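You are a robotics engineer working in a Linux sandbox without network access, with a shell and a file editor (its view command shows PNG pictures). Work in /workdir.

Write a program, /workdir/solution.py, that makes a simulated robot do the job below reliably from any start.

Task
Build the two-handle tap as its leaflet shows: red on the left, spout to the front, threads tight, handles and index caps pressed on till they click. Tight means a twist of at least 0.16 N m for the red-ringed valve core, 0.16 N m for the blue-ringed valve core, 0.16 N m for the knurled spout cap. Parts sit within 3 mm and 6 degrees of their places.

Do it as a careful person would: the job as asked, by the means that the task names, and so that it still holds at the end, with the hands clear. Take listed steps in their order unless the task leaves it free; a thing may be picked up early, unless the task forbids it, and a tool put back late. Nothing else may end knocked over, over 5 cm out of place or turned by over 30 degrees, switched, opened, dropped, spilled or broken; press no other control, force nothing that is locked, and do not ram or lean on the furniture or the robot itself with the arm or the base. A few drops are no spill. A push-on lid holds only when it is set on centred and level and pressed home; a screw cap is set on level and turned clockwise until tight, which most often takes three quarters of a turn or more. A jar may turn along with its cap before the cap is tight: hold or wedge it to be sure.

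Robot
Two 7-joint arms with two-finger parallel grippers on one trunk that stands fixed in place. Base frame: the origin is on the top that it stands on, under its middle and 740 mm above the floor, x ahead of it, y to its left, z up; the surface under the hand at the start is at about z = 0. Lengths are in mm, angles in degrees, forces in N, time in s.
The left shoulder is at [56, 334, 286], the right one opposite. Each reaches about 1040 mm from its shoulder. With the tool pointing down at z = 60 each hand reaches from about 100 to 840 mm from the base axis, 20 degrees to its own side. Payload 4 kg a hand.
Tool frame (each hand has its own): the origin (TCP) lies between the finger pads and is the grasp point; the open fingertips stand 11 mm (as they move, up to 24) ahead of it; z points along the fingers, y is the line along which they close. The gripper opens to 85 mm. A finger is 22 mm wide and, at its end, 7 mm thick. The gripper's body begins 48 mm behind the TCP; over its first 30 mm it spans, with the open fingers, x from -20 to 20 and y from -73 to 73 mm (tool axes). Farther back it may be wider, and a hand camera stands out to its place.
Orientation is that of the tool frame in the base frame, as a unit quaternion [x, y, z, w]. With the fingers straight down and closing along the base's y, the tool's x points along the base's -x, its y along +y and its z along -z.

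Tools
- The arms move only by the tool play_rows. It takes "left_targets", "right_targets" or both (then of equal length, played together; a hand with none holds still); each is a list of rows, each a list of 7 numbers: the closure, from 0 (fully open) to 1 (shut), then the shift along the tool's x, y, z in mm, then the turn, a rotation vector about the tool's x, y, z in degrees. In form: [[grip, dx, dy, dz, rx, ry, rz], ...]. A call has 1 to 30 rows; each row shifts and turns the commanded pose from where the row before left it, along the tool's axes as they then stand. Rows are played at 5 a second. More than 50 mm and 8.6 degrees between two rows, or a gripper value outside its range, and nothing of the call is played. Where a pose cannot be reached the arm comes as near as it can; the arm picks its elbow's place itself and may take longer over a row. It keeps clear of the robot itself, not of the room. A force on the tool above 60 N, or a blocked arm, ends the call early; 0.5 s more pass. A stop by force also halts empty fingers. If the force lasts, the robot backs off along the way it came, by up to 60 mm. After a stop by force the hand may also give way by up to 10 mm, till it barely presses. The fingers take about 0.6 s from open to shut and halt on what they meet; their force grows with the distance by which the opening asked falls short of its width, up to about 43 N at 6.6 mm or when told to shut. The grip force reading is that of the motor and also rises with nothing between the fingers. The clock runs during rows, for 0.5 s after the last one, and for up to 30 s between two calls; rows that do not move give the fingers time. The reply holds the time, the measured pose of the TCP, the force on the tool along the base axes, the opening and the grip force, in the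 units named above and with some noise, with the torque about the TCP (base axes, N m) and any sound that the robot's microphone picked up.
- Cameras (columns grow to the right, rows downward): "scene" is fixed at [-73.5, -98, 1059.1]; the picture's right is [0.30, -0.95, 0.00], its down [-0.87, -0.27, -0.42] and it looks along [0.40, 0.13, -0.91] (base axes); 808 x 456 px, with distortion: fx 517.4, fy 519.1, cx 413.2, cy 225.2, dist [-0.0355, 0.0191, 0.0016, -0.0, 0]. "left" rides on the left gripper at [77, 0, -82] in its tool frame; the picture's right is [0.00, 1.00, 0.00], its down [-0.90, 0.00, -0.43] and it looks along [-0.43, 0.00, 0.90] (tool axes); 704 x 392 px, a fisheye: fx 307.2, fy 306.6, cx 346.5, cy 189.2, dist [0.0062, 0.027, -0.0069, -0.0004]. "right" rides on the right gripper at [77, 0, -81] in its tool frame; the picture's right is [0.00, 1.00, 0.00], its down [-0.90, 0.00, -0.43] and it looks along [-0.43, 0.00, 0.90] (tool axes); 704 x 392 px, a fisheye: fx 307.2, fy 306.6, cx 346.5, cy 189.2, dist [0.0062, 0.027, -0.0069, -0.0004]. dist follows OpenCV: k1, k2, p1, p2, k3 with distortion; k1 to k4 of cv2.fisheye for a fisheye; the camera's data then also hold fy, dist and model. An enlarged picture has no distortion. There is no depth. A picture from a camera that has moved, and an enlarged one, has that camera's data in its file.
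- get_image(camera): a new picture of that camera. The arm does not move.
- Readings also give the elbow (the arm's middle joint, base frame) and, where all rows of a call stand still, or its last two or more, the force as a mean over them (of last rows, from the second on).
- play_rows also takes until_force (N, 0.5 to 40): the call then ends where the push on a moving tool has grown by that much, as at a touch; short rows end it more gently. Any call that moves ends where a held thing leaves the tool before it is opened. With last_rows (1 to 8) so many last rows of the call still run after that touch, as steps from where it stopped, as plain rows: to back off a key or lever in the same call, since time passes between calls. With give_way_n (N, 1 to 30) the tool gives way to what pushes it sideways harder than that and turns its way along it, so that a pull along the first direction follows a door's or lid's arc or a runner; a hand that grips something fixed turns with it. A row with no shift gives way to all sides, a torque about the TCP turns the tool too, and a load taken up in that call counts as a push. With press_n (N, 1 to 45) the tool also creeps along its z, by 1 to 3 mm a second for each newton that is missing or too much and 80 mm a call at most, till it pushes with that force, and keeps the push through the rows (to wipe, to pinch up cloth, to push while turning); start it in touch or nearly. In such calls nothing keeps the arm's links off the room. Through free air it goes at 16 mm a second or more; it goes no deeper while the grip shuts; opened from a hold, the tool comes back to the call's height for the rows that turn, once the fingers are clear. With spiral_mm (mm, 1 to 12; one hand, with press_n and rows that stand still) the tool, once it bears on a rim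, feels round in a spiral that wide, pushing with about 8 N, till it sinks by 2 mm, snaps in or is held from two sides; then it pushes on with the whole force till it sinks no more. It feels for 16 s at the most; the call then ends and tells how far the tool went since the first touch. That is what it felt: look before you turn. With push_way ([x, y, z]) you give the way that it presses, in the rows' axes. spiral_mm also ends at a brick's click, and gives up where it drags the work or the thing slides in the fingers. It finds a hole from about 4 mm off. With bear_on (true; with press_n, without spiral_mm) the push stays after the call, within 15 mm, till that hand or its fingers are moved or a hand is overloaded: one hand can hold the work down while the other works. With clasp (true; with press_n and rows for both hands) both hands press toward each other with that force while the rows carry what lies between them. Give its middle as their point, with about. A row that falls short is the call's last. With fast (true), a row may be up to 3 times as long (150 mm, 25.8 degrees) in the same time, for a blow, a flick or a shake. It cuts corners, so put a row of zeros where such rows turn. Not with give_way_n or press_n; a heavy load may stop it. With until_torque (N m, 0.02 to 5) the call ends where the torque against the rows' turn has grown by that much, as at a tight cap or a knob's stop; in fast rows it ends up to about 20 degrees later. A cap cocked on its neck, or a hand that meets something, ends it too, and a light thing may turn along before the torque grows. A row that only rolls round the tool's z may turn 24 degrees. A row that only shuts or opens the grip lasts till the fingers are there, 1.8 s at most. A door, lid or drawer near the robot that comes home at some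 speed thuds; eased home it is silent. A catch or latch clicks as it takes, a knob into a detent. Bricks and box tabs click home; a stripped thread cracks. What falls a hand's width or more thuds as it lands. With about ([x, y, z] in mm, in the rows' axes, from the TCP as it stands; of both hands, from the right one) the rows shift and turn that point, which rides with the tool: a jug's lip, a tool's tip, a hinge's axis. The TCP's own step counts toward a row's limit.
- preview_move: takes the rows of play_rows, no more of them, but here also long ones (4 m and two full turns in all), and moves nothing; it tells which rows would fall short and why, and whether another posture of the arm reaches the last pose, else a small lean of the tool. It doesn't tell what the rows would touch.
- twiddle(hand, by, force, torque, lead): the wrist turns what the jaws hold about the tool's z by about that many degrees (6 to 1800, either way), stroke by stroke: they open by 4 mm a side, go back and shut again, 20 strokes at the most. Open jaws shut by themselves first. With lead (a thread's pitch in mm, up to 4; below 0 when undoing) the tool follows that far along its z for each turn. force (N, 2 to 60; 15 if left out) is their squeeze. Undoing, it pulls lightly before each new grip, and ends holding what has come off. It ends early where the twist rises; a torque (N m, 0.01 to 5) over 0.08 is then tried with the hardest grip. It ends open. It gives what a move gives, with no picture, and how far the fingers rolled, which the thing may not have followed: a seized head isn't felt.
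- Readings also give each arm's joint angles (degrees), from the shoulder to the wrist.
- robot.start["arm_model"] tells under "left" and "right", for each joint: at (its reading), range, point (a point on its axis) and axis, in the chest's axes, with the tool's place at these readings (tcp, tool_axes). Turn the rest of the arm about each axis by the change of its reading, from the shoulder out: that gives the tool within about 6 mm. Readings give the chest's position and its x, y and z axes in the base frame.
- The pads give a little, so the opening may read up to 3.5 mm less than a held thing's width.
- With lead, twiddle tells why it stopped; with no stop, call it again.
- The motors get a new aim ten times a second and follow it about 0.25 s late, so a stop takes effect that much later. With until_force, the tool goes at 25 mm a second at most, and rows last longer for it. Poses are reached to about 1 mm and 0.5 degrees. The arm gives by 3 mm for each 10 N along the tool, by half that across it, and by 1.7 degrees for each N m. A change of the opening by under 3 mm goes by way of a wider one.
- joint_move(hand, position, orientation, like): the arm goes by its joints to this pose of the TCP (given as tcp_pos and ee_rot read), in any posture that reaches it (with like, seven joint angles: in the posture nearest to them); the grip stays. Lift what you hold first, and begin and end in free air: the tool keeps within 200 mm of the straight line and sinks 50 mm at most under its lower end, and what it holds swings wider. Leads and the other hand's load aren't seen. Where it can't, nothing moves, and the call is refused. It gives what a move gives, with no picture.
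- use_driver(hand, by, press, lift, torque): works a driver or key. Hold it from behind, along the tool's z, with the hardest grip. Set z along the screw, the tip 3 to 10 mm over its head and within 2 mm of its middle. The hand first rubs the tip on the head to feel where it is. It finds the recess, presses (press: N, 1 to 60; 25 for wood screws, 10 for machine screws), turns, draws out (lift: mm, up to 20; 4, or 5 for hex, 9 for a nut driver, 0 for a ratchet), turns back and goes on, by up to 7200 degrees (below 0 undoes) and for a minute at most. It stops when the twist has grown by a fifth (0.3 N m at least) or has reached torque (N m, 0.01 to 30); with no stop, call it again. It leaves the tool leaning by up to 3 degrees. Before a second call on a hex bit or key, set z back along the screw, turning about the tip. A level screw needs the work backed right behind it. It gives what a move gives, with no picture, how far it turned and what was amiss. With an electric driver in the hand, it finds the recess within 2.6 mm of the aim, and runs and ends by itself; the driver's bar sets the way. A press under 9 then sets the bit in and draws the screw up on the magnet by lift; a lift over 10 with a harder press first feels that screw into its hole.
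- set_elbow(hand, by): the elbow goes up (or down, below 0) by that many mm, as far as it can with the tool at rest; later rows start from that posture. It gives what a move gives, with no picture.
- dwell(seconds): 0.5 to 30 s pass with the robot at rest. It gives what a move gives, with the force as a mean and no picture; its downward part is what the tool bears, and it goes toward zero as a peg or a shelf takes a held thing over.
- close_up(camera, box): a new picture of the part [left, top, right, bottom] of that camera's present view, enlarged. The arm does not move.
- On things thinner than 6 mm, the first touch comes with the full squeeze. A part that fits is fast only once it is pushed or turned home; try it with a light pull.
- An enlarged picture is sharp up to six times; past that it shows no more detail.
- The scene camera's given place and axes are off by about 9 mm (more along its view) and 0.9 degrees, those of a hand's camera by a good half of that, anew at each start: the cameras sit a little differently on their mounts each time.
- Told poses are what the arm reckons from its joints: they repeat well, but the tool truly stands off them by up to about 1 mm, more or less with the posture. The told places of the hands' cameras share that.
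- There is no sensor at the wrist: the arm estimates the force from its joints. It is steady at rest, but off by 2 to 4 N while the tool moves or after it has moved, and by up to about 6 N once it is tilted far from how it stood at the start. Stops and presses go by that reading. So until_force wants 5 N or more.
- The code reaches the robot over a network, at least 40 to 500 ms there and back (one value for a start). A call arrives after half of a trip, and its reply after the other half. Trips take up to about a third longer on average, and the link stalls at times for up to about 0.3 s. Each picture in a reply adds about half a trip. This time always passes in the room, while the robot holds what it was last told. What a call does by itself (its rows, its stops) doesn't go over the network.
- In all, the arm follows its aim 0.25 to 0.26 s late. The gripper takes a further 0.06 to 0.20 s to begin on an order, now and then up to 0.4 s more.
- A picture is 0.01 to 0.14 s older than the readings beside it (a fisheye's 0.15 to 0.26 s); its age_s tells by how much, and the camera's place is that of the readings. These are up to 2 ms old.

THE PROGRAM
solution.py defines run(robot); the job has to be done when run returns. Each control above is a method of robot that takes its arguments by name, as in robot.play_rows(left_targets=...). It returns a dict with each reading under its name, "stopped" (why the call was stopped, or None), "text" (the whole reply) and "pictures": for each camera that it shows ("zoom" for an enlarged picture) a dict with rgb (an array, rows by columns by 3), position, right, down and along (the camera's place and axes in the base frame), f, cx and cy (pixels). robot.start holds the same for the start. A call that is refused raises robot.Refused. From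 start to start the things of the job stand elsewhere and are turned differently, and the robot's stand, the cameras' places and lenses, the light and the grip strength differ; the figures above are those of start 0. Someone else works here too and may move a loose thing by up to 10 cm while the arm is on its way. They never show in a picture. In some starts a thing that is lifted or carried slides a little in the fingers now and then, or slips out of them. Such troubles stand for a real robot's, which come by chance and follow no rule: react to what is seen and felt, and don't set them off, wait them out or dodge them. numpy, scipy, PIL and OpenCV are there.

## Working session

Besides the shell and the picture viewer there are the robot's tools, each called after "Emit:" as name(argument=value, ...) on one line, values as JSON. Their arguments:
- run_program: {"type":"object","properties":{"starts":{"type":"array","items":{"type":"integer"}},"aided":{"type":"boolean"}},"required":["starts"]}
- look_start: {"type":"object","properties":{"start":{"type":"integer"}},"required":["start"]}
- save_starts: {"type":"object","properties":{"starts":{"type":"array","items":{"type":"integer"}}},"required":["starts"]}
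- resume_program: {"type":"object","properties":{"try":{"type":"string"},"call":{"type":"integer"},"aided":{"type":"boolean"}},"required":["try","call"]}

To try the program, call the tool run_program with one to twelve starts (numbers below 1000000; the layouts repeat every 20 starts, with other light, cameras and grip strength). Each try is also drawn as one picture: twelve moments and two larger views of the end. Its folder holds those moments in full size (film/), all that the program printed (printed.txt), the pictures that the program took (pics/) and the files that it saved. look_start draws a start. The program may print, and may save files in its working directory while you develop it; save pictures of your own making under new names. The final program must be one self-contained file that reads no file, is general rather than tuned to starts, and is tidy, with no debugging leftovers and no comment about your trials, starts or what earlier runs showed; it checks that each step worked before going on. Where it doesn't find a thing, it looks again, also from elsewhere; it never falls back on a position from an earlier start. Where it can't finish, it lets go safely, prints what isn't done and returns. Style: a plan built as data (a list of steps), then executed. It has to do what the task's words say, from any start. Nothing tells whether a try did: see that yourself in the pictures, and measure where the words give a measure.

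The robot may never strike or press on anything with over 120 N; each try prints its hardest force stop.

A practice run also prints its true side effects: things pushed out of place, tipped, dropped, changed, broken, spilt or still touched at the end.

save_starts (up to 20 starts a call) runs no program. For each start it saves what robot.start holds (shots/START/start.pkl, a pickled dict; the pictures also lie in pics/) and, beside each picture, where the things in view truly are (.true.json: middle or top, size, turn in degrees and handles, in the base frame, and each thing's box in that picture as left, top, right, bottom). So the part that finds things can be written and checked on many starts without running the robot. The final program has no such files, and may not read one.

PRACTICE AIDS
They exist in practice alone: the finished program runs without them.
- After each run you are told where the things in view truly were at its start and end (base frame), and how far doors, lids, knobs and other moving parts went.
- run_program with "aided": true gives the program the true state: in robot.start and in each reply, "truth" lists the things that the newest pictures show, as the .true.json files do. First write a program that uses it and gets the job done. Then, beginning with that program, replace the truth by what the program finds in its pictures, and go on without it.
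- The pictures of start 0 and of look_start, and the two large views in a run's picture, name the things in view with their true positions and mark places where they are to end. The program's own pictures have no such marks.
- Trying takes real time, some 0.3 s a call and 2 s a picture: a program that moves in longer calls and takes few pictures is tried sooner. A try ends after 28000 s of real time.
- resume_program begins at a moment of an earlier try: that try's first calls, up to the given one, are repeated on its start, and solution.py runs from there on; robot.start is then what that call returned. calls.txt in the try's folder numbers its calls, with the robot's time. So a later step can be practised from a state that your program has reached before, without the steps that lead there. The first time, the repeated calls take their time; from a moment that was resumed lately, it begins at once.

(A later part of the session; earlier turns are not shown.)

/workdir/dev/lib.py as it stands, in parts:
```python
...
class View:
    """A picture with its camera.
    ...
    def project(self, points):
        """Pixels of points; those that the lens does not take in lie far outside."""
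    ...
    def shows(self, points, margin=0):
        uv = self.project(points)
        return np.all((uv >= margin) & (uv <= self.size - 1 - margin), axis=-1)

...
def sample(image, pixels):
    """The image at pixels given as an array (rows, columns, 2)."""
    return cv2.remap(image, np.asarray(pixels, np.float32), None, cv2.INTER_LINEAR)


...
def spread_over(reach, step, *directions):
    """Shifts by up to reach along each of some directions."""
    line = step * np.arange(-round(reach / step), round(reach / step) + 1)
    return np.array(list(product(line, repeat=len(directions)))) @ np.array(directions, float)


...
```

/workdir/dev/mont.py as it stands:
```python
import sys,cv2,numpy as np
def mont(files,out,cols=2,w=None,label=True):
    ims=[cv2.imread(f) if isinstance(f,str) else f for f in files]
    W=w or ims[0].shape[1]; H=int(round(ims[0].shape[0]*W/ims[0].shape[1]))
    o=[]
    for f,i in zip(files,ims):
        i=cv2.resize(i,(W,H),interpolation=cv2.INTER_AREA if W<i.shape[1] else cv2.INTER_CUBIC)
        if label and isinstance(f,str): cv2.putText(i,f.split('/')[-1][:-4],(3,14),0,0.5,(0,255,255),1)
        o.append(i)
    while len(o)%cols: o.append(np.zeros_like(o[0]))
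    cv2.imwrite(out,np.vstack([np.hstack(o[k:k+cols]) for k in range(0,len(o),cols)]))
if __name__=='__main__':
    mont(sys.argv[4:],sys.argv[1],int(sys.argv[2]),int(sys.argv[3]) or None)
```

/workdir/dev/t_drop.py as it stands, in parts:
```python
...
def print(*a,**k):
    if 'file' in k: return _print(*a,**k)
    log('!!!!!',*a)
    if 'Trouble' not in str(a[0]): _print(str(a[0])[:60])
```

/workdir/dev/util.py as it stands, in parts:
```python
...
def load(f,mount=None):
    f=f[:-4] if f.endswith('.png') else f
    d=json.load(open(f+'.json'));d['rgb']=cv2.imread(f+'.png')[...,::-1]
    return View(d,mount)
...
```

Emit:
run_program(starts=[100,101,102,103,104,105,106,107,108,109])

```text
start 100: the program ran to its end; ended at 1131 s after 342 calls; force stops 0; side effects: none; picture: runs/022_start100/film.png
truly, at the start (base frame, mm): valve seat middle [195.0, 223.0, 7.0], turned 28.0 degrees; chrome shroud middle [295.0, 173.0, 22.0], turned -102.0 degrees; valve seat middle [397.0, -365.0, 7.0], turned 7.0 degrees; chrome shroud middle [340.0, -359.0, 22.0], turned -21.0 degrees; slide ring middle [445.0, 195.0, 10.0], turned -85.0 degrees; swivel spout middle [441.0, -204.0, 40.0], turned 2.0 degrees; red-ringed valve core middle [284.0, 275.0, 23.0], turned -145.0 degrees; red-ringed cross handle middle [477.0, 278.0, 12.0], turned -92.0 degrees; red index cap middle [179.0, 286.0, 8.0], turned -51.0 degrees; blue-ringed valve core middle [268.0, -101.0, 23.0], turned -110.0 degrees; blue-ringed cross handle middle [367.0, -263.0, 12.0], turned -96.0 degrees; blue index cap middle [246.0, -360.0, 8.0], turned -115.0 degrees; knurled spout cap middle [349.0, 245.0, 10.0], turned -82.0 degrees; two-handle tap leaflet middle [598.0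, 2.0, 133.0], turned -89.0 degrees; ring rest middle [445.0, 195.0, 4.0], turned -85.0 degrees
truly, at the end (base frame, mm): valve seat middle [355.0, 72.0, 51.0], turned -8.0 degrees; chrome shroud middle [355.0, 72.0, 66.0], turned -103.0 degrees; valve seat middle [355.0, -72.0, 51.0], turned 57.0 degrees; chrome shroud middle [355.0, -71.0, 66.0], turned 20.0 degrees; slide ring middle [355.0, 0.0, 55.0], turned -87.0 degrees; swivel spout middle [295.0, -1.0, 95.0], turned -89.0 degrees; red-ringed valve core middle [355.0, 72.0, 81.0], turned -154.0 degrees; red-ringed cross handle middle [355.0, 72.0, 102.0], turned -180.0 degrees; red index cap middle [355.0, 72.0, 117.0], turned -65.0 degrees; blue-ringed valve core middle [355.0, -72.0, 81.0], turned -116.0 degrees; blue-ringed cross handle middle [355.0, -72.0, 102.0], turned -90.0 degrees; blue index cap middle [355.0, -72.0, 117.0], turned -101.0 degrees; knurled spout cap middle [355.0, 0.0, 115.0], turned -111.0 degrees
The tap is built.

start 101: the program ran to its end; ended at 1100 s after 380 calls; force stops 0; side effects: none; picture: runs/022_start101/film.png
truly, at the start (base frame, mm): valve seat middle [220.0, -28.0, 7.0], turned 11.0 degrees; chrome shroud middle [374.0, 386.0, 22.0], turned 176.0 degrees; valve seat middle [247.0, 22.0, 7.0], turned -112.0 degrees; chrome shroud middle [275.0, -169.0, 22.0], turned 129.0 degrees; slide ring middle [346.0, 231.0, 10.0], turned -91.0 degrees; swivel spout middle [469.0, -127.0, 40.0], turned -9.0 degrees; red-ringed valve core middle [302.0, 167.0, 23.0], turned -63.0 degrees; red-ringed cross handle middle [246.0, 241.0, 12.0], turned -113.0 degrees; red index cap middle [218.0, 331.0, 8.0], turned -117.0 degrees; blue-ringed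 valve core middle [116.0, -253.0, 23.0], turned 6.0 degrees; blue-ringed cross handle middle [320.0, -269.0, 12.0], turned 89.0 degrees; blue index cap middle [402.0, -303.0, 8.0], turned -114.0 degrees; knurled spout cap middle [452.0, 288.0, 10.0], turned 7.0 degrees; ring rest middle [346.0, 231.0, 4.0], turned -91.0 degrees; two-handle tap leaflet middle [618.0, 41.0, 133.0], turned -90.0 degrees
truly, at the end (base frame, mm): valve seat middle [355.0, -73.0, 51.0], turned -14.0 degrees; chrome shroud middle [355.0, -72.0, 66.0], turned 45.0 degrees; valve seat middle [355.0, 72.0, 51.0], turned -125.0 degrees; chrome shroud middle [355.0, 72.0, 66.0], turned 144.0 degrees; slide ring middle [356.0, 0.0, 55.0], turned -168.0 degrees; swivel spout middle [295.0, 0.0, 95.0], turned -90.0 degrees; red-ringed valve core middle [355.0, 72.0, 81.0], turned -68.0 degrees; red-ringed cross handle middle [355.0, 72.0, 102.0], turned -180.0 degrees; red index cap middle [355.0, 72.0, 117.0], turned -162.0 degrees; blue-ringed valve core middle [355.0, -72.0, 81.0], turned 46.0 degrees; blue-ringed cross handle middle [355.0, -72.0, 102.0], turned 90.0 degrees; blue index cap middle [355.0, -72.0, 117.0], turned -84.0 degrees; knurled spout cap middle [355.0, 0.0, 115.0], turned -36.0 degrees
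Trouble while trying to put on the right shroud: the chrome shroud is not where it was
The tap is built.

start 102: the program ran to its end; ended at 738 s after 374 calls; force stops 0; side effects: none; picture: runs/022_start102/film.png
truly, at the start (base frame, mm): valve seat middle [331.0, 74.0, 7.0], turned 149.0 degrees; chrome shroud middle [92.0, 18.0, 22.0], turned -95.0 degrees; valve seat middle [234.0, -92.0, 7.0], turned 31.0 degrees; chrome shroud middle [209.0, -205.0, 22.0], turned 122.0 degrees; slide ring middle [424.0, 87.0, 10.0], turned -88.0 degrees; swivel spout middle [453.0, -385.0, 40.0], turned 1.0 degrees; red-ringed valve core middle [227.0, 15.0, 23.0], turned 155.0 degrees; red-ringed cross handle middle [410.0, 249.0, 12.0], turned -8.0 degrees; red index cap middle [224.0, 132.0, 8.0], turned 144.0 degrees; blue-ringed valve core middle [157.0, -30.0, 23.0], turned -156.0 degrees; blue-ringed cross handle middle [294.0, -364.0, 12.0], turned 111.0 degrees; blue index cap middle [198.0, -360.0, 8.0], turned -75.0 degrees; knurled spout cap middle [512.0, 171.0, 10.0], turned -125.0 degrees; ring rest middle [424.0, 87.0, 4.0], turned -88.0 degrees; two-handle tap leaflet middle [625.0, -130.0, 133.0], turned -92.0 degrees
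truly, at the end (base frame, mm): valve seat middle [355.0, -28.0, 51.0], turned 127.0 degrees; chrome shroud middle [355.0, -173.0, 66.0], turned -85.0 degrees; valve seat middle [355.0, -172.0, 51.0], turned 31.0 degrees; chrome shroud middle [355.0, -28.0, 66.0], turned 141.0 degrees; slide ring middle [355.0, -100.0, 55.0], turned -150.0 degrees; swivel spout middle [453.0, -385.0, 40.0], turned 1.0 degrees; red-ringed valve core middle [355.0, -28.0, 81.0], turned 173.0 degrees; red-ringed cross handle middle [410.0, 249.0, 12.0], turned -8.0 degrees; red index cap middle [224.0, 132.0, 8.0], turned 144.0 degrees; blue-ringed valve core middle [355.0, -172.0, 81.0], turned -138.0 degrees; blue-ringed cross handle middle [294.0, -364.0, 12.0], turned 111.0 degrees; blue index cap middle [198.0, -360.0, 8.0], turned -75.0 degrees; knurled spout cap middle [512.0, 171.0, 10.0], turned -125.0 degrees
Trouble while trying to find the tap's body and its parts: the table does not show in the picture
Trouble while trying to find the tap's body and its parts: the table does not show in the picture
Trouble while trying to find the tap's body and its parts: the table does not show in the picture
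Trouble while trying to find the tap's body and its parts: the table does not show in the picture
Trouble while trying to find the tap's body and its parts: the table does not show in the picture
Trouble while trying to find the tap's body and its parts: the table does not show in the picture
Trouble while trying to find the tap's body and its parts: the table does not show in the picture
Trouble while trying to put on the spout: the table does not show in the picture
Trouble while trying to put on the spout: the table does not show in the picture
Trouble while trying to put on the spout: the table does not show in the picture
Trouble while trying to put on the spout: the table does not show in the picture
Trouble while trying to put on the spout: the table does not show in the picture
Trouble while trying to put on the spout: the table does not show in the picture
Trouble while trying to put on the spout: the table does not show in the picture
Trouble while trying to put on the spout: the table does not show in the picture
Trouble while trying to put on the spout: the table does not show in the picture
Not done: put on the spout; turn the spout to the front; screw on the spout cap; press on the red handle; press on the blue handle; press in the red index cap; press in the blue index cap; see that the spout is still to the front

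start 103: the program ran to its end; ended at 1076 s after 365 calls; force stops 0; side effects: none; picture: runs/022_start103/film.png
truly, at the start (base frame, mm): valve seat middle [276.0, 136.0, 7.0], turned 125.0 degrees; chrome shroud middle [361.0, 258.0, 22.0], turned 109.0 degrees; valve seat middle [129.0, -120.0, 7.0], turned 147.0 degrees; chrome shroud middle [351.0, 34.0, 22.0], turned 85.0 degrees; slide ring middle [258.0, 213.0, 10.0], turned -94.0 degrees; swivel spout middle [364.0, -303.0, 40.0], turned 11.0 degrees; red-ringed valve core middle [161.0, 91.0, 23.0], turned 6.0 degrees; red-ringed cross handle middle [154.0, 221.0, 12.0], turned -59.0 degrees; red index cap middle [305.0, 336.0, 8.0], turned 85.0 degrees; blue-ringed valve core middle [474.0, -320.0, 23.0], turned 56.0 degrees; blue-ringed cross handle middle [221.0, -303.0, 12.0], turned 23.0 degrees; blue index cap middle [287.0, -435.0, 8.0], turned 79.0 degrees; knurled spout cap middle [444.0, 267.0, 10.0], turned -133.0 degrees; two-handle tap leaflet middle [524.0, -50.0, 133.0], turned -90.0 degrees; ring rest middle [258.0, 213.0, 4.0], turned -94.0 degrees
truly, at the end (base frame, mm): valve seat middle [255.0, 21.0, 51.0], turned 122.0 degrees; chrome shroud middle [255.0, -123.0, 66.0], turned 64.0 degrees; valve seat middle [255.0, -122.0, 51.0], turned 153.0 degrees; chrome shroud middle [255.0, 22.0, 66.0], turned 115.0 degrees; slide ring middle [255.0, -50.0, 55.0], turned -100.0 degrees; swivel spout middle [195.0, -51.0, 95.0], turned -89.0 degrees; red-ringed valve core middle [255.0, 22.0, 81.0], turned 24.0 degrees; red-ringed cross handle middle [255.0, 22.0, 102.0], turned 0.0 degrees; red index cap middle [255.0, 22.0, 117.0], turned 71.0 degrees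; blue-ringed valve core middle [255.0, -122.0, 81.0], turned 109.0 degrees; blue-ringed cross handle middle [255.0, -122.0, 102.0], turned 90.0 degrees; blue index cap middle [255.0, -122.0, 117.0], turned 154.0 degrees; knurled spout cap middle [255.0, -50.0, 115.0], turned 167.0 degrees
The tap is built.

start 104: the program ran to its end; ended at 1327 s after 389 calls; force stops 0; side effects: none; picture: runs/022_start104/film.png
truly, at the start (base frame, mm): valve seat middle [220.0, 392.0, 7.0], turned -70.0 degrees; chrome shroud middle [161.0, -98.0, 22.0], turned -110.0 degrees; valve seat middle [211.0, -187.0, 7.0], turned -144.0 degrees; chrome shroud middle [541.0, -313.0, 22.0], turned 151.0 degrees; slide ring middle [398.0, 195.0, 10.0], turned -99.0 degrees; swivel spout middle [415.0, -302.0, 40.0], turned 1.0 degrees; red-ringed valve core middle [26.0, 222.0, 23.0], turned 105.0 degrees; red-ringed cross handle middle [321.0, 171.0, 12.0], turned -91.0 degrees; red index cap middle [317.0, 351.0, 8.0], turned 90.0 degrees; blue-ringed valve core middle [73.0, -240.0, 23.0], turned -58.0 degrees; blue-ringed cross handle middle [307.0, -305.0, 12.0], turned -34.0 degrees; blue index cap middle [174.0, -409.0, 8.0], turned -69.0 degrees; knurled spout cap middle [388.0, 270.0, 10.0], turned 12.0 degrees; ring rest middle [398.0, 195.0, 4.0], turned -99.0 degrees; two-handle tap leaflet middle [565.0, -36.0, 133.0], turned -89.0 degrees
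truly, at the end (base frame, mm): valve seat middle [305.0, -122.0, 51.0], turned 102.0 degrees; chrome shroud middle [305.0, 22.0, 66.0], turned -102.0 degrees; valve seat middle [305.0, 22.0, 51.0], turned -128.0 degrees; chrome shroud middle [304.0, -122.0, 66.0], turned 180.0 degrees; slide ring middle [305.0, -49.0, 55.0], turned -60.0 degrees; swivel spout middle [245.0, -50.0, 95.0], turned -90.0 degrees; red-ringed cross handle middle [305.0, 22.0, 102.0], turned -90.0 degrees; red index cap middle [305.0, 22.0, 117.0], turned 30.0 degrees; blue-ringed cross handle middle [305.0, -122.0, 102.0], turned 0.0 degrees; blue index cap middle [305.0, -122.0, 117.0], turned -39.0 degrees; knurled spout cap middle [305.0, -50.0, 115.0], turned -37.0 degrees
The tap is built.

start 105: the program ran to its end; ended at 1007 s after 356 calls; force stops 0; side effects: none; picture: runs/022_start105/film.png
truly, at the start (base frame, mm): valve seat middle [508.0, 336.0, 7.0], turned 144.0 degrees; chrome shroud middle [173.0, 99.0, 22.0], turned 107.0 degrees; valve seat middle [294.0, -136.0, 7.0], turned -137.0 degrees; chrome shroud middle [416.0, 184.0, 22.0], turned 130.0 degrees; slide ring middle [406.0, 296.0, 10.0], turned -111.0 degrees; swivel spout middle [393.0, -256.0, 40.0], turned 3.0 degrees; red-ringed valve core middle [317.0, 285.0, 23.0], turned -11.0 degrees; red-ringed cross handle middle [380.0, 402.0, 12.0], turned -117.0 degrees; red index cap middle [297.0, 398.0, 8.0], turned 95.0 degrees; blue-ringed valve core middle [7.0, -200.0, 23.0], turned -150.0 degrees; blue-ringed cross handle middle [219.0, -188.0, 12.0], turned 25.0 degrees; blue index cap middle [173.0, -277.0, 8.0], turned -57.0 degrees; knurled spout cap middle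 [464.0, 419.0, 10.0], turned 93.0 degrees; two-handle tap leaflet middle [574.0, 50.0, 133.0], turned -90.0 degrees; ring rest middle [406.0, 296.0, 4.0], turned -111.0 degrees
truly, at the end (base frame, mm): valve seat middle [305.0, -21.0, 51.0], turned 94.0 degrees; chrome shroud middle [305.0, -22.0, 66.0], turned 91.0 degrees; valve seat middle [306.0, 122.0, 51.0], turned -130.0 degrees; chrome shroud middle [305.0, 121.0, 66.0], turned 115.0 degrees; slide ring middle [305.0, 50.0, 55.0], turned -165.0 degrees; swivel spout middle [245.0, 50.0, 95.0], turned -90.0 degrees; red-ringed valve core middle [305.0, 122.0, 81.0], turned -38.0 degrees; red-ringed cross handle middle [305.0, 122.0, 102.0], turned -90.0 degrees; red index cap middle [305.0, 122.0, 117.0], turned 21.0 degrees; blue-ringed cross handle middle [305.0, -22.0, 102.0], turned 90.0 degrees; blue index cap middle [305.0, -22.0, 117.0], turned -48.0 degrees; knurled spout cap middle [305.0, 50.0, 115.0], turned 35.0 degrees
The tap is built.

start 106: the program ran to its end; ended at 1132 s after 379 calls; force stops 0; side effects: none; picture: runs/022_start106/film.png
truly, at the start (base frame, mm): valve seat middle [165.0, 252.0, 7.0], turned -171.0 degrees; chrome shroud middle [207.0, -45.0, 22.0], turned 27.0 degrees; valve seat middle [448.0, -52.0, 7.0], turned -49.0 degrees; chrome shroud middle [202.0, -284.0, 22.0], turned 176.0 degrees; slide ring middle [421.0, 139.0, 10.0], turned -56.0 degrees; swivel spout middle [454.0, -207.0, 40.0], turned -3.0 degrees; red-ringed valve core middle [214.0, 88.0, 23.0], turned 106.0 degrees; red-ringed cross handle middle [459.0, 261.0, 12.0], turned -86.0 degrees; red index cap middle [238.0, 202.0, 8.0], turned -128.0 degrees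; blue-ringed valve core middle [265.0, -221.0, 23.0], turned -60.0 degrees; blue-ringed cross handle middle [353.0, -261.0, 12.0], turned -90.0 degrees; blue index cap middle [272.0, -340.0, 8.0], turned -84.0 degrees; knurled spout cap middle [569.0, 231.0, 10.0], turned -146.0 degrees; ring rest middle [421.0, 139.0, 4.0], turned -56.0 degrees; two-handle tap leaflet middle [615.0, -56.0, 133.0], turned -94.0 degrees
truly, at the end (base frame, mm): valve seat middle [355.0, -122.0, 51.0], turned 140.0 degrees; chrome shroud middle [355.0, 21.0, 66.0], turned 56.0 degrees; valve seat middle [356.0, 22.0, 51.0], turned -49.0 degrees; chrome shroud middle [355.0, -121.0, 66.0], turned 123.0 degrees; slide ring middle [355.0, -50.0, 55.0], turned -165.0 degrees; swivel spout middle [295.0, -50.0, 95.0], turned -90.0 degrees; red-ringed valve core middle [355.0, 22.0, 81.0], turned 102.0 degrees; red-ringed cross handle middle [355.0, 22.0, 102.0], turned -90.0 degrees; red index cap middle [355.0, 22.0, 117.0], turned -143.0 degrees; blue-ringed valve core middle [355.0, -122.0, 81.0], turned -44.0 degrees; blue-ringed cross handle middle [355.0, -122.0, 102.0], turned -90.0 degrees; blue index cap middle [355.0, -122.0, 117.0], turned -69.0 degrees; knurled spout cap middle [355.0, -50.0, 115.0], turned 173.0 degrees
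Trouble while trying to screw on the spout cap: the knurled spout cap is not where it was
The tap is built.

start 107: the program ran to its end; ended at 976 s after 327 calls; force stops 0; side effects: none; picture: runs/022_start107/film.png
truly, at the start (base frame, mm): valve seat middle [270.0, 110.0, 7.0], turned -59.0 degrees; chrome shroud middle [526.0, 242.0, 22.0], turned -80.0 degrees; valve seat middle [190.0, -47.0, 7.0], turned -119.0 degrees; chrome shroud middle [459.0, -170.0, 22.0], turned -170.0 degrees; slide ring middle [444.0, 55.0, 10.0], turned -110.0 degrees; swivel spout middle [501.0, -382.0, 40.0], turned -18.0 degrees; red-ringed valve core middle [265.0, -139.0, 23.0], turned -92.0 degrees; red-ringed cross handle middle [280.0, 175.0, 12.0], turned 101.0 degrees; red index cap middle [350.0, 121.0, 8.0], turned 60.0 degrees; blue-ringed valve core middle [460.0, -235.0, 23.0], turned -1.0 degrees; blue-ringed cross handle middle [377.0, -317.0, 12.0], turned -23.0 degrees; blue index cap middle [327.0, -424.0, 8.0], turned -111.0 degrees; knurled spout cap middle [446.0, 190.0, 10.0], turned -18.0 degrees; ring rest middle [444.0, 55.0, 4.0], turned -110.0 degrees; two-handle tap leaflet middle [619.0, -41.0, 133.0], turned -91.0 degrees
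truly, at the end (base frame, mm): valve seat middle [355.0, -28.0, 51.0], turned -6.0 degrees; chrome shroud middle [355.0, -172.0, 66.0], turned -95.0 degrees; valve seat middle [355.0, -172.0, 51.0], turned -109.0 degrees; chrome shroud middle [355.0, -28.0, 66.0], turned -110.0 degrees; slide ring middle [355.0, -100.0, 55.0], turned -102.0 degrees; swivel spout middle [295.0, -100.0, 95.0], turned -90.0 degrees; red-ringed valve core middle [355.0, -28.0, 81.0], turned -79.0 degrees; red-ringed cross handle middle [355.0, -28.0, 102.0], turned 90.0 degrees; red index cap middle [355.0, -28.0, 117.0], turned 46.0 degrees; blue-ringed valve core middle [355.0, -172.0, 81.0], turned 12.0 degrees; blue-ringed cross handle middle [355.0, -172.0, 102.0], turned 0.0 degrees; blue index cap middle [355.0, -172.0, 118.0], turned -65.0 degrees; knurled spout cap middle [355.0, -100.0, 115.0], turned -48.0 degrees
The tap is built.

start 108: the program ran to its end; ended at 243 s after 94 calls; force stops 0; side effects: none; picture: runs/022_start108/film.png
truly, at the start (base frame, mm): valve seat middle [218.0, 115.0, 7.0], turned 113.0 degrees; chrome shroud middle [454.0, 208.0, 22.0], turned 93.0 degrees; valve seat middle [521.0, -412.0, 7.0], turned 34.0 degrees; chrome shroud middle [217.0, -111.0, 22.0], turned -169.0 degrees; slide ring middle [437.0, 126.0, 10.0], turned -73.0 degrees; swivel spout middle [455.0, -359.0, 40.0], turned 0.0 degrees; red-ringed valve core middle [361.0, 338.0, 23.0], turned -24.0 degrees; red-ringed cross handle middle [352.0, 236.0, 12.0], turned -117.0 degrees; red index cap middle [239.0, 198.0, 8.0], turned -153.0 degrees; blue-ringed valve core middle [308.0, -284.0, 23.0], turned -110.0 degrees; blue-ringed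 cross handle middle [350.0, -436.0, 12.0], turned -67.0 degrees; blue index cap middle [251.0, -334.0, 8.0], turned -5.0 degrees; knurled spout cap middle [353.0, 90.0, 10.0], turned -79.0 degrees; ring rest middle [437.0, 126.0, 4.0], turned -73.0 degrees; two-handle tap leaflet middle [602.0, -121.0, 133.0], turned -94.0 degrees
truly, at the end (base frame, mm): valve seat middle [355.0, -28.0, 51.0], turned 88.0 degrees; chrome shroud middle [454.0, 208.0, 22.0], turned 93.0 degrees; valve seat middle [484.0, -232.0, 7.0], turned 58.0 degrees; chrome shroud middle [217.0, -111.0, 22.0], turned -169.0 degrees; slide ring middle [437.0, 126.0, 10.0], turned -73.0 degrees; swivel spout middle [455.0, -359.0, 40.0], turned 0.0 degrees; red-ringed valve core middle [361.0, 338.0, 23.0], turned -24.0 degrees; red-ringed cross handle middle [352.0, 236.0, 12.0], turned -117.0 degrees; red index cap middle [239.0, 198.0, 8.0], turned -153.0 degrees; blue-ringed valve core middle [308.0, -284.0, 23.0], turned -110.0 degrees; blue-ringed cross handle middle [350.0, -436.0, 12.0], turned -67.0 degrees; blue index cap middle [251.0, -334.0, 8.0], turned -5.0 degrees; knurled spout cap middle [353.0, 90.0, 10.0], turned -79.0 degrees
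Trouble while trying to put a seat into the right cup: the right hand did not arrive: stopped (right hand): the held thing left the tool; the commanded pose is now the measured one
Trouble while trying to put a seat into the right cup: there is no room to grip the valve seat
Trouble while trying to put a seat into the right cup: there is no room to grip the valve seat
Trouble while trying to put a seat into the right cup: there is no room to grip the valve seat
Trouble while trying to put a seat into the right cup: there is no room to grip the valve seat
Trouble while trying to put a seat into the right cup: there is no room to grip the valve seat
Trouble while trying to put a seat into the right cup: there is no room to grip the valve seat
Trouble while trying to put a seat into the right cup: there is no room to grip the valve seat
Trouble while trying to put a seat into the right cup: there is no room to grip the valve seat
Not done: put a seat into the right cup; screw in the red core; screw in the blue core; put on the left shroud; put on the right shroud; put on the slide ring; put on the spout; turn the spout to the front; screw on the spout cap; press on the red handle; press on the blue handle; press in the red index cap; press in the blue index cap; see that the spout is still to the front

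start 109: the program ran to its end; ended at 1081 s after 359 calls; force stops 0; side effects: none; picture: runs/022_start109/film.png
truly, at the start (base frame, mm): valve seat middle [212.0, 51.0, 7.0], turned -112.0 degrees; chrome shroud middle [226.0, -164.0, 22.0], turned -23.0 degrees; valve seat middle [247.0, -229.0, 7.0], turned -34.0 degrees; chrome shroud middle [171.0, -320.0, 22.0], turned 136.0 degrees; slide ring middle [429.0, 76.0, 10.0], turned -83.0 degrees; swivel spout middle [446.0, -387.0, 40.0], turned 0.0 degrees; red-ringed valve core middle [53.0, 200.0, 23.0], turned -134.0 degrees; red-ringed cross handle middle [429.0, 214.0, 12.0], turned -89.0 degrees; red index cap middle [265.0, 216.0, 8.0], turned -149.0 degrees; blue-ringed valve core middle [259.0, -63.0, 23.0], turned -102.0 degrees; blue-ringed cross handle middle [346.0, -387.0, 12.0], turned -87.0 degrees; blue index cap middle [351.0, -465.0, 8.0], turned -87.0 degrees; knurled spout cap middle [329.0, 278.0, 10.0], turned -94.0 degrees; two-handle tap leaflet middle [596.0, -112.0, 133.0], turned -90.0 degrees; ring rest middle [429.0, 76.0, 4.0], turned -83.0 degrees
truly, at the end (base frame, mm): valve seat middle [355.0, -28.0, 51.0], turned -154.0 degrees; chrome shroud middle [356.0, -28.0, 66.0], turned -3.0 degrees; valve seat middle [355.0, -172.0, 51.0], turned -17.0 degrees; chrome shroud middle [356.0, -172.0, 66.0], turned 146.0 degrees; slide ring middle [355.0, -100.0, 55.0], turned -147.0 degrees; swivel spout middle [295.0, -100.0, 95.0], turned -90.0 degrees; red-ringed valve core middle [355.0, -28.0, 81.0], turned 164.0 degrees; red-ringed cross handle middle [355.0, -28.0, 102.0], turned -90.0 degrees; red index cap middle [355.0, -28.0, 117.0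], turned -179.0 degrees; blue-ringed valve core middle [355.0, -172.0, 81.0], turned -120.0 degrees; blue-ringed cross handle middle [355.0, -172.0, 102.0], turned 0.0 degrees; blue index cap middle [355.0, -172.0, 117.0], turned -27.0 degrees; knurled spout cap middle [355.0, -100.0, 115.0], turned -139.0 degrees
The tap is built.
```

```bash
cd /workdir; ls runs/022_start102 | head; ls runs/022_start102/pics | head -20; cat dev/pics.py; cat dev/fake.py; head -5 runs/022_start102/calls.txt | cut -c1-300; tail -32 runs/022_start107/calls.txt | cut -c1-260
```

```text
calls.txt
film
film.png
pics
printed.txt
solution.py
000_left.json
000_left.png
000_right.json
000_right.png
000_scene.json
000_scene.png
003_zoom.json
003_zoom.png
004_zoom.json
004_zoom.png
007_zoom.json
007_zoom.png
008_zoom.json
008_zoom.png
010_zoom.json
010_zoom.png
011_zoom.json
011_zoom.png
013_zoom.json
013_zoom.png
import sys; sys.path.insert(0,'/workdir/dev')
from prof import *
# pics.py width run:i run:i ...
w=int(sys.argv[1]);I=[]
for a in sys.argv[2:]:
    r,ii=a.split(':');r=r.replace('/','_start')
    for i in ii.split(','):
        im=cv2.resize(cv2.imread(zooms(r)[int(i)]),(w,w),interpolation=cv2.INTER_AREA);cv2.putText(im,r[9:]+':'+i,(3,12),0,0.4,(0,0,0));I.append(im)
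c=min(len(I),1300//w);I+=[0*I[0]]*(-len(I)%c)
cv2.imwrite('/workdir/dev/a.png',np.vstack([np.hstack(I[k:k+c]) for k in range(0,len(I),c)]))
import sys; sys.path.insert(0,'/workdir/dev')
from prof import *
import lib
lib.note=lambda *a:None
KINDS=[VALVE_SEAT,VALVE_SEAT,RED_CORE,BLUE_CORE,CHROME_SHROUD,CHROME_SHROUD,SLIDE_RING,SPOUT,SPOUT_CAP,RED_HANDLE,BLUE_HANDLE,RED_INDEX,BLUE_INDEX]
class FakeRobot:
    class Refused(Exception): pass
    def __init__(s,start): s.start=pickle.load(open(f'/workdir/shots/{start%40}/start.pkl','rb'))
def true_parts(s):
    out=[]
    for t in truth(s):
        k=[k for k in KINDS if k.name==t['name']]
        if not k: continue
        k=k[0];c=np.array(t['centre'],float);yaw=t['yaw']
        if k is SPOUT: yaw-=90;c=c-60*heading(yaw)
        out.append((k,at(c,7 if k is SLIDE_RING else 0),turn("z",yaw+(90 if k is SLIDE_RING else 0))))
    return out
def replay(run):
    """bench with calibration and first survey's shots"""
    s=int(run.split('start')[1]);b=Bench(FakeRobot(s),KINDS)
    f=f'/workdir/runs/{run}/cal.pkl'
    if os.path.exists(f):
        cal=pickle.load(open(f,'rb'))
        for h in b.hands:
            h.mount,h.drift,m,y,h.camera_place,h.camera_axes=cal[h.side];h.board=Board(m,y)
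    shots=[shot(b,run,i,b.hands[(i//2)%2]) for i in range(8)]
    V=[View(p) for *_,p in shots]
    b.board=b.hands[1].board or max(map(spot_board,V),key=lambda x:x[0])[1]
    f=f'/workdir/runs/{run}/room.pkl'
    if not os.path.exists(f): pickle.dump(vars(spot_room(V)),open(f,'wb'))
    b.room=Room(**pickle.load(open(f,'rb')))
    return b,shots,s
def shot(b,run,i,h):
    p=load(zooms(run)[i]).picture;p['rgb']=np.ascontiguousarray(p['rgb'])
    told=View(p,drift=h.drift);h.axes=told.axes@h.camera_axes.T;h.place=told.origin-h.axes@h.camera_place
    return (h,moved(hand_balls(85),h.place,h.axes),p)
1 8.4 s joint_move
2 8.5 s close_up
3 8.6 s close_up
4 16.6 s joint_move
5 16.7 s close_up
296 920.3 s play_rows
297 921.7 s play_rows
298 921.8 s close_up
299 925.8 s joint_move
300 930.7 s joint_move
301 930.8 s close_up
302 932.6 s play_rows
303 933.5 s joint_move
304 937.5 s play_rows
305 937.6 s close_up
306 939.9 s play_rows
307 941.1 s play_rows
308 942.9 s play_rows
309 945.8 s joint_move
310 945.9 s close_up
311 948.4 s play_rows
312 950.0 s play_rows
313 951.6 s play_rows
314 952.8 s play_rows
315 954.0 s play_rows
316 956.0 s play_rows
317 957.7 s play_rows
318 960.3 s play_rows
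319 961.5 s play_rows
320 962.9 s play_rows
321 963.7 s play_rows
322 964.7 s play_rows
323 966.1 s play_rows
324 966.2 s close_up
325 969.5 s joint_move
326 969.6 s close_up
327 976.2 s joint_move
```

```bash
cd /workdir && cat dev/prof.py dev/util.py | head -70; python dev/pics.py 300 022/102:0,1,2,3,4,5,6,7
```

```text
import sys; sys.path.insert(0,'/workdir/dev')
from util import *
from scipy.optimize import minimize
def zooms(d): return sorted(glob.glob(f'/workdir/runs/{d}/pics/*zoom.png'))
def calib(d,first):
    P=[load(f).picture for f in zooms(d)[first:first+5]]
    for p in P: p['rgb']=np.ascontiguousarray(p['rgb'])
    V=[load(f) for f in zooms(d)[:4]]
    b=max(map(spot_board,V),key=lambda x:x[0])[1];m=np.zeros(6)
    for n,reach in ((1,30),(5,22),(5,3)): m,b,w=solve_mount(P[:n],m,b,reach)
    return m,b,w
def energy(v):
    im=cv2.GaussianBlur(v.rgb.astype(np.float32),(0,0),1.0)
    gx,gy=(cv2.Sobel(im,-1,d,1-d,scale=.125) for d in(1,0))
    def E(foot,r,z,a=np.arange(0,360,3)):
        r=np.atleast_1d(r)[:,None,None];z=np.atleast_1d(z)[:,None,None]
        p=v.project(foot+r*heading(a)+z*UP);t=unit(v.project(foot+r*heading(a+.5)+z*UP)-p)
        X,Y=sample(gx,p),sample(gy,p)
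        n=((X*t[...,1:]-Y*t[...,:1])**2).sum(-1);tt=((X*t[...,:1]+Y*t[...,1:])**2).sum(-1)
        return (np.sqrt(np.sqrt(n))-np.sqrt(np.sqrt(tt))).mean(-1)
    return E
def profile(v,foot,r,z,n=7):
    E=energy(v)
    best=max(((E(foot+[dx,dy,0],[rr],[z])[0],dx,dy,rr) for dx in np.arange(-3,3.1,.4) for dy in np.arange(-3,3.1,.4) for rr in r+np.arange(-.9,1,.3)))
    o=minimize(lambda q:-E(foot+[q[0],q[1],0],[q[2]],[z])[0],best[1:],method='Nelder-Mead',options=dict(initial_simplex=np.array(best[1:])+np.vstack([np.zeros(3),.2*np.eye(3)]))).x
    foot=foot+[o[0],o[1],0]
    R,Z=np.meshgrid(np.arange(2,24,.1),np.arange(-1,z+2,.25))
    S=np.concatenate([E(foot,a,b) for a,b in zip(R,Z)]).reshape(R.shape)
    pk=np.argwhere(S==ndimage.maximum_filter(S,7));pk=sorted(pk,key=lambda k:-S[tuple(k)])[:n]
    return foot,[(round(float(R[tuple(k)]),1),round(float(Z[tuple(k)]),2),round(float(S[tuple(k)]),1)) for k in pk]
def overlay(v,shape,foot,axis=UP,hidden=None,size=440,rad=None):
    k=size/2/((rad or shape.radius*1.3+shape.height*.3)*v.scale(foot+axis*shape.height/2))
    c=v.project(foot+axis*shape.height/2)
    M=np.array([[k,0,size/2-k*c[0]],[0,k,size/2-k*c[1]]])
    im=cv2.warpAffine(v.rgb[...,::-1],M,(size,size),flags=cv2.INTER_CUBIC)
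    for p in rim_points(v,shape,foot,axis,hidden,60)[2]: cv2.circle(im,tuple(np.round((M@[*p,1])*4).astype(int)),4,(0,255,0),-1,cv2.LINE_AA,2)
    return im
def grid(ims,cols,out='/workdir/dev/a.png'):
    ims=ims+[ims[0]*0]*(-len(ims)%cols)
    cv2.imwrite(out,np.vstack([np.hstack(ims[i:i+cols]) for i in range(0,len(ims),cols)]))
import sys,json,glob,pickle,os
sys.path.insert(0,'/workdir/dev')
from lib import *
from mont import mont
np.set_printoptions(suppress=True,linewidth=200,precision=2)
def load(f,mount=None):
    f=f[:-4] if f.endswith('.png') else f
    d=json.load(open(f+'.json'));d['rgb']=cv2.imread(f+'.png')[...,::-1]
    return View(d,mount)
def truth(s):
    seen={}
    for k in (s%20,s%20+20):
      for c in ['scene','left','right']:
        for t in json.load(open(f'/workdir/shots/{k}/pics/000_{c}.true.json'))['things']:
            if not any(n==t['name'] and np.hypot(c[0]-t['centre'][0],c[1]-t['centre'][1])<5 for n,c in seen):
                seen[(t['name'],tuple(t['centre']))]=t
    return list(seen.values())
def ortho(v,z=0,x=(800,-200),y=(650,-650),res=2):
    X,Y=np.meshgrid(np.arange(x[0],x[1],-res),np.arange(y[0],y[1],-res),indexing='ij')
    return sample(v.rgb,v.project(np.stack([X,Y,X*0+z],-1)))[...,::-1].copy()
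```

View /workdir/dev/a.png

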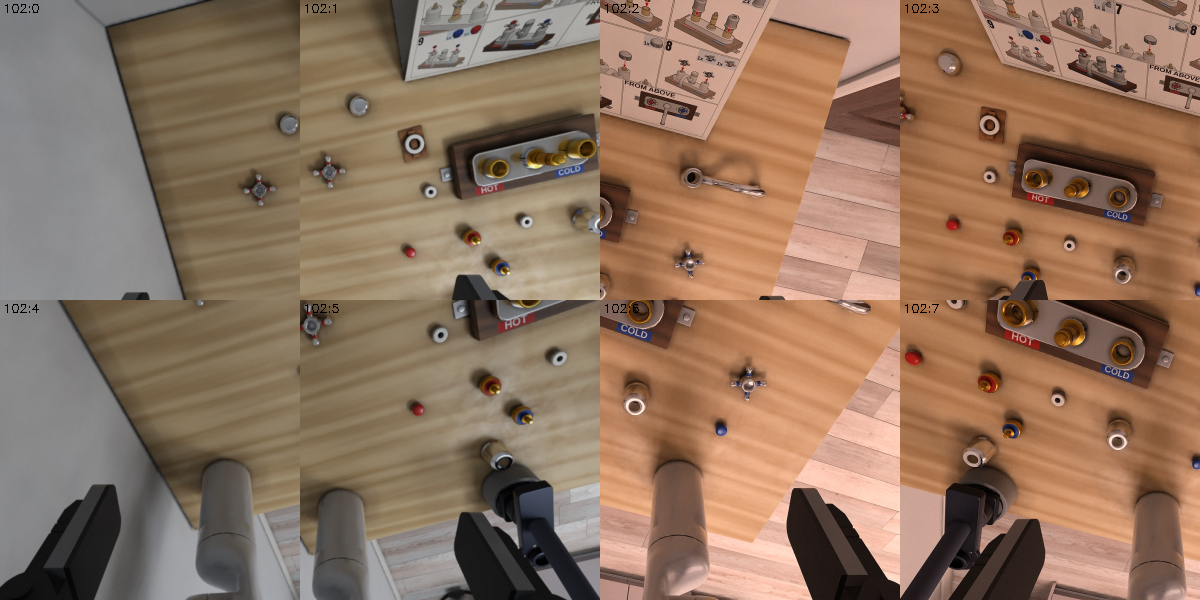

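Emit:
save_starts(starts=[1000,1001,1002,1003,1004,1005,1006,1007,1008,1009,1010,1011,1012,1013,1014,1015,1016,1017,1018,1019])

```text
shots/1000: start.pkl, pics/000_scene.true.json, pics/000_right.true.json, pics/000_left.true.json
shots/1001: start.pkl, pics/000_scene.true.json, pics/000_right.true.json, pics/000_left.true.json
shots/1002: start.pkl, pics/000_scene.true.json, pics/000_right.true.json, pics/000_left.true.json
shots/1003: start.pkl, pics/000_scene.true.json, pics/000_right.true.json, pics/000_left.true.json
shots/1004: start.pkl, pics/000_scene.true.json, pics/000_right.true.json, pics/000_left.true.json
shots/1005: start.pkl, pics/000_scene.true.json, pics/000_right.true.json, pics/000_left.true.json
shots/1006: start.pkl, pics/000_scene.true.json, pics/000_right.true.json, pics/000_left.true.json
shots/1007: start.pkl, pics/000_scene.true.json, pics/000_right.true.json, pics/000_left.true.json
shots/1008: start.pkl, pics/000_scene.true.json, pics/000_right.true.json, pics/000_left.true.json
shots/1009: start.pkl, pics/000_scene.true.json, pics/000_right.true.json, pics/000_left.true.json
shots/1010: start.pkl, pics/000_scene.true.json, pics/000_right.true.json, pics/000_left.true.json
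shots/1011: start.pkl, pics/000_scene.true.json, pics/000_right.true.json, pics/000_left.true.json
shots/1012: start.pkl, pics/000_scene.true.json, pics/000_right.true.json, pics/000_left.true.json
shots/1013: start.pkl, pics/000_scene.true.json, pics/000_right.true.json, pics/000_left.true.json
shots/1014: start.pkl, pics/000_scene.true.json, pics/000_right.true.json, pics/000_left.true.json
shots/1015: start.pkl, pics/000_scene.true.json, pics/000_right.true.json, pics/000_left.true.json
shots/1016: start.pkl, pics/000_scene.true.json, pics/000_right.true.json, pics/000_left.true.json
shots/1017: start.pkl, pics/000_scene.true.json, pics/000_right.true.json, pics/000_left.true.json
shots/1018: start.pkl, pics/000_scene.true.json, pics/000_right.true.json, pics/000_left.true.json
shots/1019: start.pkl, pics/000_scene.true.json, pics/000_right.true.json, pics/000_left.true.json
```

Emit:
save_starts(starts=[1020,1021,1022,1023,1024,1025,1026,1027,1028,1029,1030,1031,1032,1033,1034,1035,1036,1037,1038,1039])

```text
shots/1020: start.pkl, pics/000_scene.true.json, pics/000_right.true.json, pics/000_left.true.json
shots/1021: start.pkl, pics/000_scene.true.json, pics/000_right.true.json, pics/000_left.true.json
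shots/1022: start.pkl, pics/000_scene.true.json, pics/000_right.true.json, pics/000_left.true.json
shots/1023: start.pkl, pics/000_scene.true.json, pics/000_right.true.json, pics/000_left.true.json
shots/1024: start.pkl, pics/000_scene.true.json, pics/000_right.true.json, pics/000_left.true.json
shots/1025: start.pkl, pics/000_scene.true.json, pics/000_right.true.json, pics/000_left.true.json
shots/1026: start.pkl, pics/000_scene.true.json, pics/000_right.true.json, pics/000_left.true.json
shots/1027: start.pkl, pics/000_scene.true.json, pics/000_right.true.json, pics/000_left.true.json
shots/1028: start.pkl, pics/000_scene.true.json, pics/000_right.true.json, pics/000_left.true.json
shots/1029: start.pkl, pics/000_scene.true.json, pics/000_right.true.json, pics/000_left.true.json
shots/1030: start.pkl, pics/000_scene.true.json, pics/000_right.true.json, pics/000_left.true.json
shots/1031: start.pkl, pics/000_scene.true.json, pics/000_right.true.json, pics/000_left.true.json
shots/1032: start.pkl, pics/000_scene.true.json, pics/000_right.true.json, pics/000_left.true.json
shots/1033: start.pkl, pics/000_scene.true.json, pics/000_right.true.json, pics/000_left.true.json
shots/1034: start.pkl, pics/000_scene.true.json, pics/000_right.true.json, pics/000_left.true.json
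shots/1035: start.pkl, pics/000_scene.true.json, pics/000_right.true.json, pics/000_left.true.json
shots/1036: start.pkl, pics/000_scene.true.json, pics/000_right.true.json, pics/000_left.true.json
shots/1037: start.pkl, pics/000_scene.true.json, pics/000_right.true.json, pics/000_left.true.json
shots/1038: start.pkl, pics/000_scene.true.json, pics/000_right.true.json, pics/000_left.true.json
shots/1039: start.pkl, pics/000_scene.true.json, pics/000_right.true.json, pics/000_left.true.json
```

Emit:
save_starts(starts=[1040,1041,1042,1043,1044,1045,1046,1047,1048,1049,1050,1051,1052,1053,1054,1055,1056,1057,1058,1059])

```text
shots/1040: start.pkl, pics/000_scene.true.json, pics/000_right.true.json, pics/000_left.true.json
shots/1041: start.pkl, pics/000_scene.true.json, pics/000_right.true.json, pics/000_left.true.json
shots/1042: start.pkl, pics/000_scene.true.json, pics/000_right.true.json, pics/000_left.true.json
shots/1043: start.pkl, pics/000_scene.true.json, pics/000_right.true.json, pics/000_left.true.json
shots/1044: start.pkl, pics/000_scene.true.json, pics/000_right.true.json, pics/000_left.true.json
shots/1045: start.pkl, pics/000_scene.true.json, pics/000_right.true.json, pics/000_left.true.json
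shots/1046: start.pkl, pics/000_scene.true.json, pics/000_right.true.json, pics/000_left.true.json
shots/1047: start.pkl, pics/000_scene.true.json, pics/000_right.true.json, pics/000_left.true.json
shots/1048: start.pkl, pics/000_scene.true.json, pics/000_right.true.json, pics/000_left.true.json
shots/1049: start.pkl, pics/000_scene.true.json, pics/000_right.true.json, pics/000_left.true.json
shots/1050: start.pkl, pics/000_scene.true.json, pics/000_right.true.json, pics/000_left.true.json
shots/1051: start.pkl, pics/000_scene.true.json, pics/000_right.true.json, pics/000_left.true.json
shots/1052: start.pkl, pics/000_scene.true.json, pics/000_right.true.json, pics/000_left.true.json
shots/1053: start.pkl, pics/000_scene.true.json, pics/000_right.true.json, pics/000_left.true.json
shots/1054: start.pkl, pics/000_scene.true.json, pics/000_right.true.json, pics/000_left.true.json
shots/1055: start.pkl, pics/000_scene.true.json, pics/000_right.true.json, pics/000_left.true.json
shots/1056: start.pkl, pics/000_scene.true.json, pics/000_right.true.json, pics/000_left.true.json
shots/1057: start.pkl, pics/000_scene.true.json, pics/000_right.true.json, pics/000_left.true.json
shots/1058: start.pkl, pics/000_scene.true.json, pics/000_right.true.json, pics/000_left.true.json
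shots/1059: start.pkl, pics/000_scene.true.json, pics/000_right.true.json, pics/000_left.true.json
```

Emit:
save_starts(starts=[1060,1061,1062,1063,1064,1065,1066,1067,1068,1069,1070,1071,1072,1073,1074,1075,1076,1077,1078,102])

```text
shots/1060: start.pkl, pics/000_scene.true.json, pics/000_right.true.json, pics/000_left.true.json
shots/1061: start.pkl, pics/000_scene.true.json, pics/000_right.true.json, pics/000_left.true.json
shots/1062: start.pkl, pics/000_scene.true.json, pics/000_right.true.json, pics/000_left.true.json
shots/1063: start.pkl, pics/000_scene.true.json, pics/000_right.true.json, pics/000_left.true.json
shots/1064: start.pkl, pics/000_scene.true.json, pics/000_right.true.json, pics/000_left.true.json
shots/1065: start.pkl, pics/000_scene.true.json, pics/000_right.true.json, pics/000_left.true.json
shots/1066: start.pkl, pics/000_scene.true.json, pics/000_right.true.json, pics/000_left.true.json
shots/1067: start.pkl, pics/000_scene.true.json, pics/000_right.true.json, pics/000_left.true.json
shots/1068: start.pkl, pics/000_scene.true.json, pics/000_right.true.json, pics/000_left.true.json
shots/1069: start.pkl, pics/000_scene.true.json, pics/000_right.true.json, pics/000_left.true.json
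shots/1070: start.pkl, pics/000_scene.true.json, pics/000_right.true.json, pics/000_left.true.json
shots/1071: start.pkl, pics/000_scene.true.json, pics/000_right.true.json, pics/000_left.true.json
shots/1072: start.pkl, pics/000_scene.true.json, pics/000_right.true.json, pics/000_left.true.json
shots/1073: start.pkl, pics/000_scene.true.json, pics/000_right.true.json, pics/000_left.true.json
shots/1074: start.pkl, pics/000_scene.true.json, pics/000_right.true.json, pics/000_left.true.json
shots/1075: start.pkl, pics/000_scene.true.json, pics/000_right.true.json, pics/000_left.true.json
shots/1076: start.pkl, pics/000_scene.true.json, pics/000_right.true.json, pics/000_left.true.json
shots/1077: start.pkl, pics/000_scene.true.json, pics/000_right.true.json, pics/000_left.true.json
shots/1078: start.pkl, pics/000_scene.true.json, pics/000_right.true.json, pics/000_left.true.json
shots/102: start.pkl, pics/000_scene.true.json, pics/000_right.true.json, pics/000_left.true.json
```

```bash
cd /workdir && cat > dev/ev_cast.py <<'E'
import sys; sys.path.insert(0,'/workdir/dev')
from util import *
rows=[]
for d in sorted(os.listdir('shots'),key=int):
    S=pickle.load(open(f'shots/{d}/start.pkl','rb'))
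    for c in ('left','right'):
        v=View(S['pictures'][c])
        P=spread_over(150,4,(1,0,0),(0,1.8,0))+(300,0,0)
        P=P[v.shows(P,2)]
        col=sample(v.rgb,v.project(P)[None])[0].astype(float)
        L=np.log(col+8);br=L[:,1]>np.percentile(L[:,1],30)
        im=v.rgb.astype(np.float32);noise=np.median(np.abs(sample(im-cv2.GaussianBlur(im,(0,0),1.5),v.project(P)[None].round())))
        rows.append((int(d),c,np.median((L[:,0]-L[:,1])[br]),np.median((L[:,1]-L[:,2])[br]),np.median(col[br,1]),np.median(col[br,0]),noise,len(P)))
A=np.array([r[2:] for r in rows])
for q in (0,1,5,25,50,75,95,99,100): print(q,np.percentile(A,q,axis=0))
for k,n in enumerate(['r-g','g-b','G','R','noise']):
    o=np.argsort(A[:,k]);print(n,'low',[(rows[i][0],rows[i][1][0],round(A[i,k],2)) for i in o[:5]],'\n   high',[(rows[i][0],rows[i][1][0],round(A[i,k],2)) for i in o[-5:]])
E
python dev/ev_cast.py | sed 's/np.float64//g'
```

```text
0 [   0.04    0.12  116.    137.      0.93 1240.  ]
1 [   0.07    0.16  118.78  148.95    0.98 1402.95]
5 [   0.09    0.21  133.    157.95    1.05 2689.95]
25 [   0.12    0.25  150.    174.      1.33 3619.  ]
50 [   0.14    0.28  163.5   189.5     1.59 4191.5 ]
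75 [   0.16    0.3   179.    207.      1.94 4792.  ]
95 [   0.19    0.34  204.    232.4     2.35 5524.1 ]
99 [   0.24    0.37  217.44  250.83    2.5  5798.86]
100 [   0.35    0.39  227.    253.      2.77 5908.  ]
r-g low [(1019, 'l', (0.04)), (1074, 'r', (0.04)), (1077, 'l', (0.07)), (1034, 'l', (0.07)), (1006, 'l', (0.07))] 
   high [(34, 'r', (0.21)), (1073, 'r', (0.23)), (1028, 'r', (0.24)), (30, 'r', (0.25)), (102, 'r', (0.35))]
g-b low [(1019, 'l', (0.12)), (1077, 'r', (0.16)), (14, 'l', (0.16)), (1048, 'l', (0.16)), (1034, 'l', (0.17))] 
   high [(102, 'r', (0.36)), (1067, 'r', (0.36)), (20, 'r', (0.37)), (1020, 'r', (0.38)), (1010, 'r', (0.39))]
G low [(1040, 'r', (116.0)), (1033, 'r', (117.0)), (1049, 'r', (118.0)), (102, 'r', (120.0)), (1020, 'r', (123.0))] 
   high [(1075, 'l', (214.0)), (1019, 'l', (215.0)), (1045, 'r', (219.0)), (16, 'l', (227.0)), (1063, 'l', (227.0))]
R low [(1040, 'r', (137.0)), (1033, 'r', (137.0)), (1049, 'r', (147.0)), (1038, 'l', (152.0)), (1054, 'r', (153.0))] 
   high [(16, 'l', (249.0)), (1045, 'r', (249.0)), (1075, 'l', (252.0)), (1063, 'l', (253.0)), (1076, 'l', (253.0))]
noise low [(1010, 'l', (0.93)), (1065, 'r', (0.97)), (1044, 'r', (0.97)), (1032, 'r', (0.98)), (5, 'r', (1.0))] 
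   high [(16, 'r', (2.44)), (34, 'l', (2.48)), (1039, 'r', (2.52)), (1039, 'l', (2.54)), (20, 'l', (2.77))]
```

```bash
cd /workdir && python dev/mont.py dev/a.png 3 430 shots/1019/pics/000_left.png shots/1074/pics/000_right.png shots/102/pics/000_right.png shots/1028/pics/000_right.png shots/1010/pics/000_right.png shots/1063/pics/000_left.png shots/1076/pics/000_left.png shots/1077/pics/000_right.png shots/1040/pics/000_right.png
```

```text
(no output)
```

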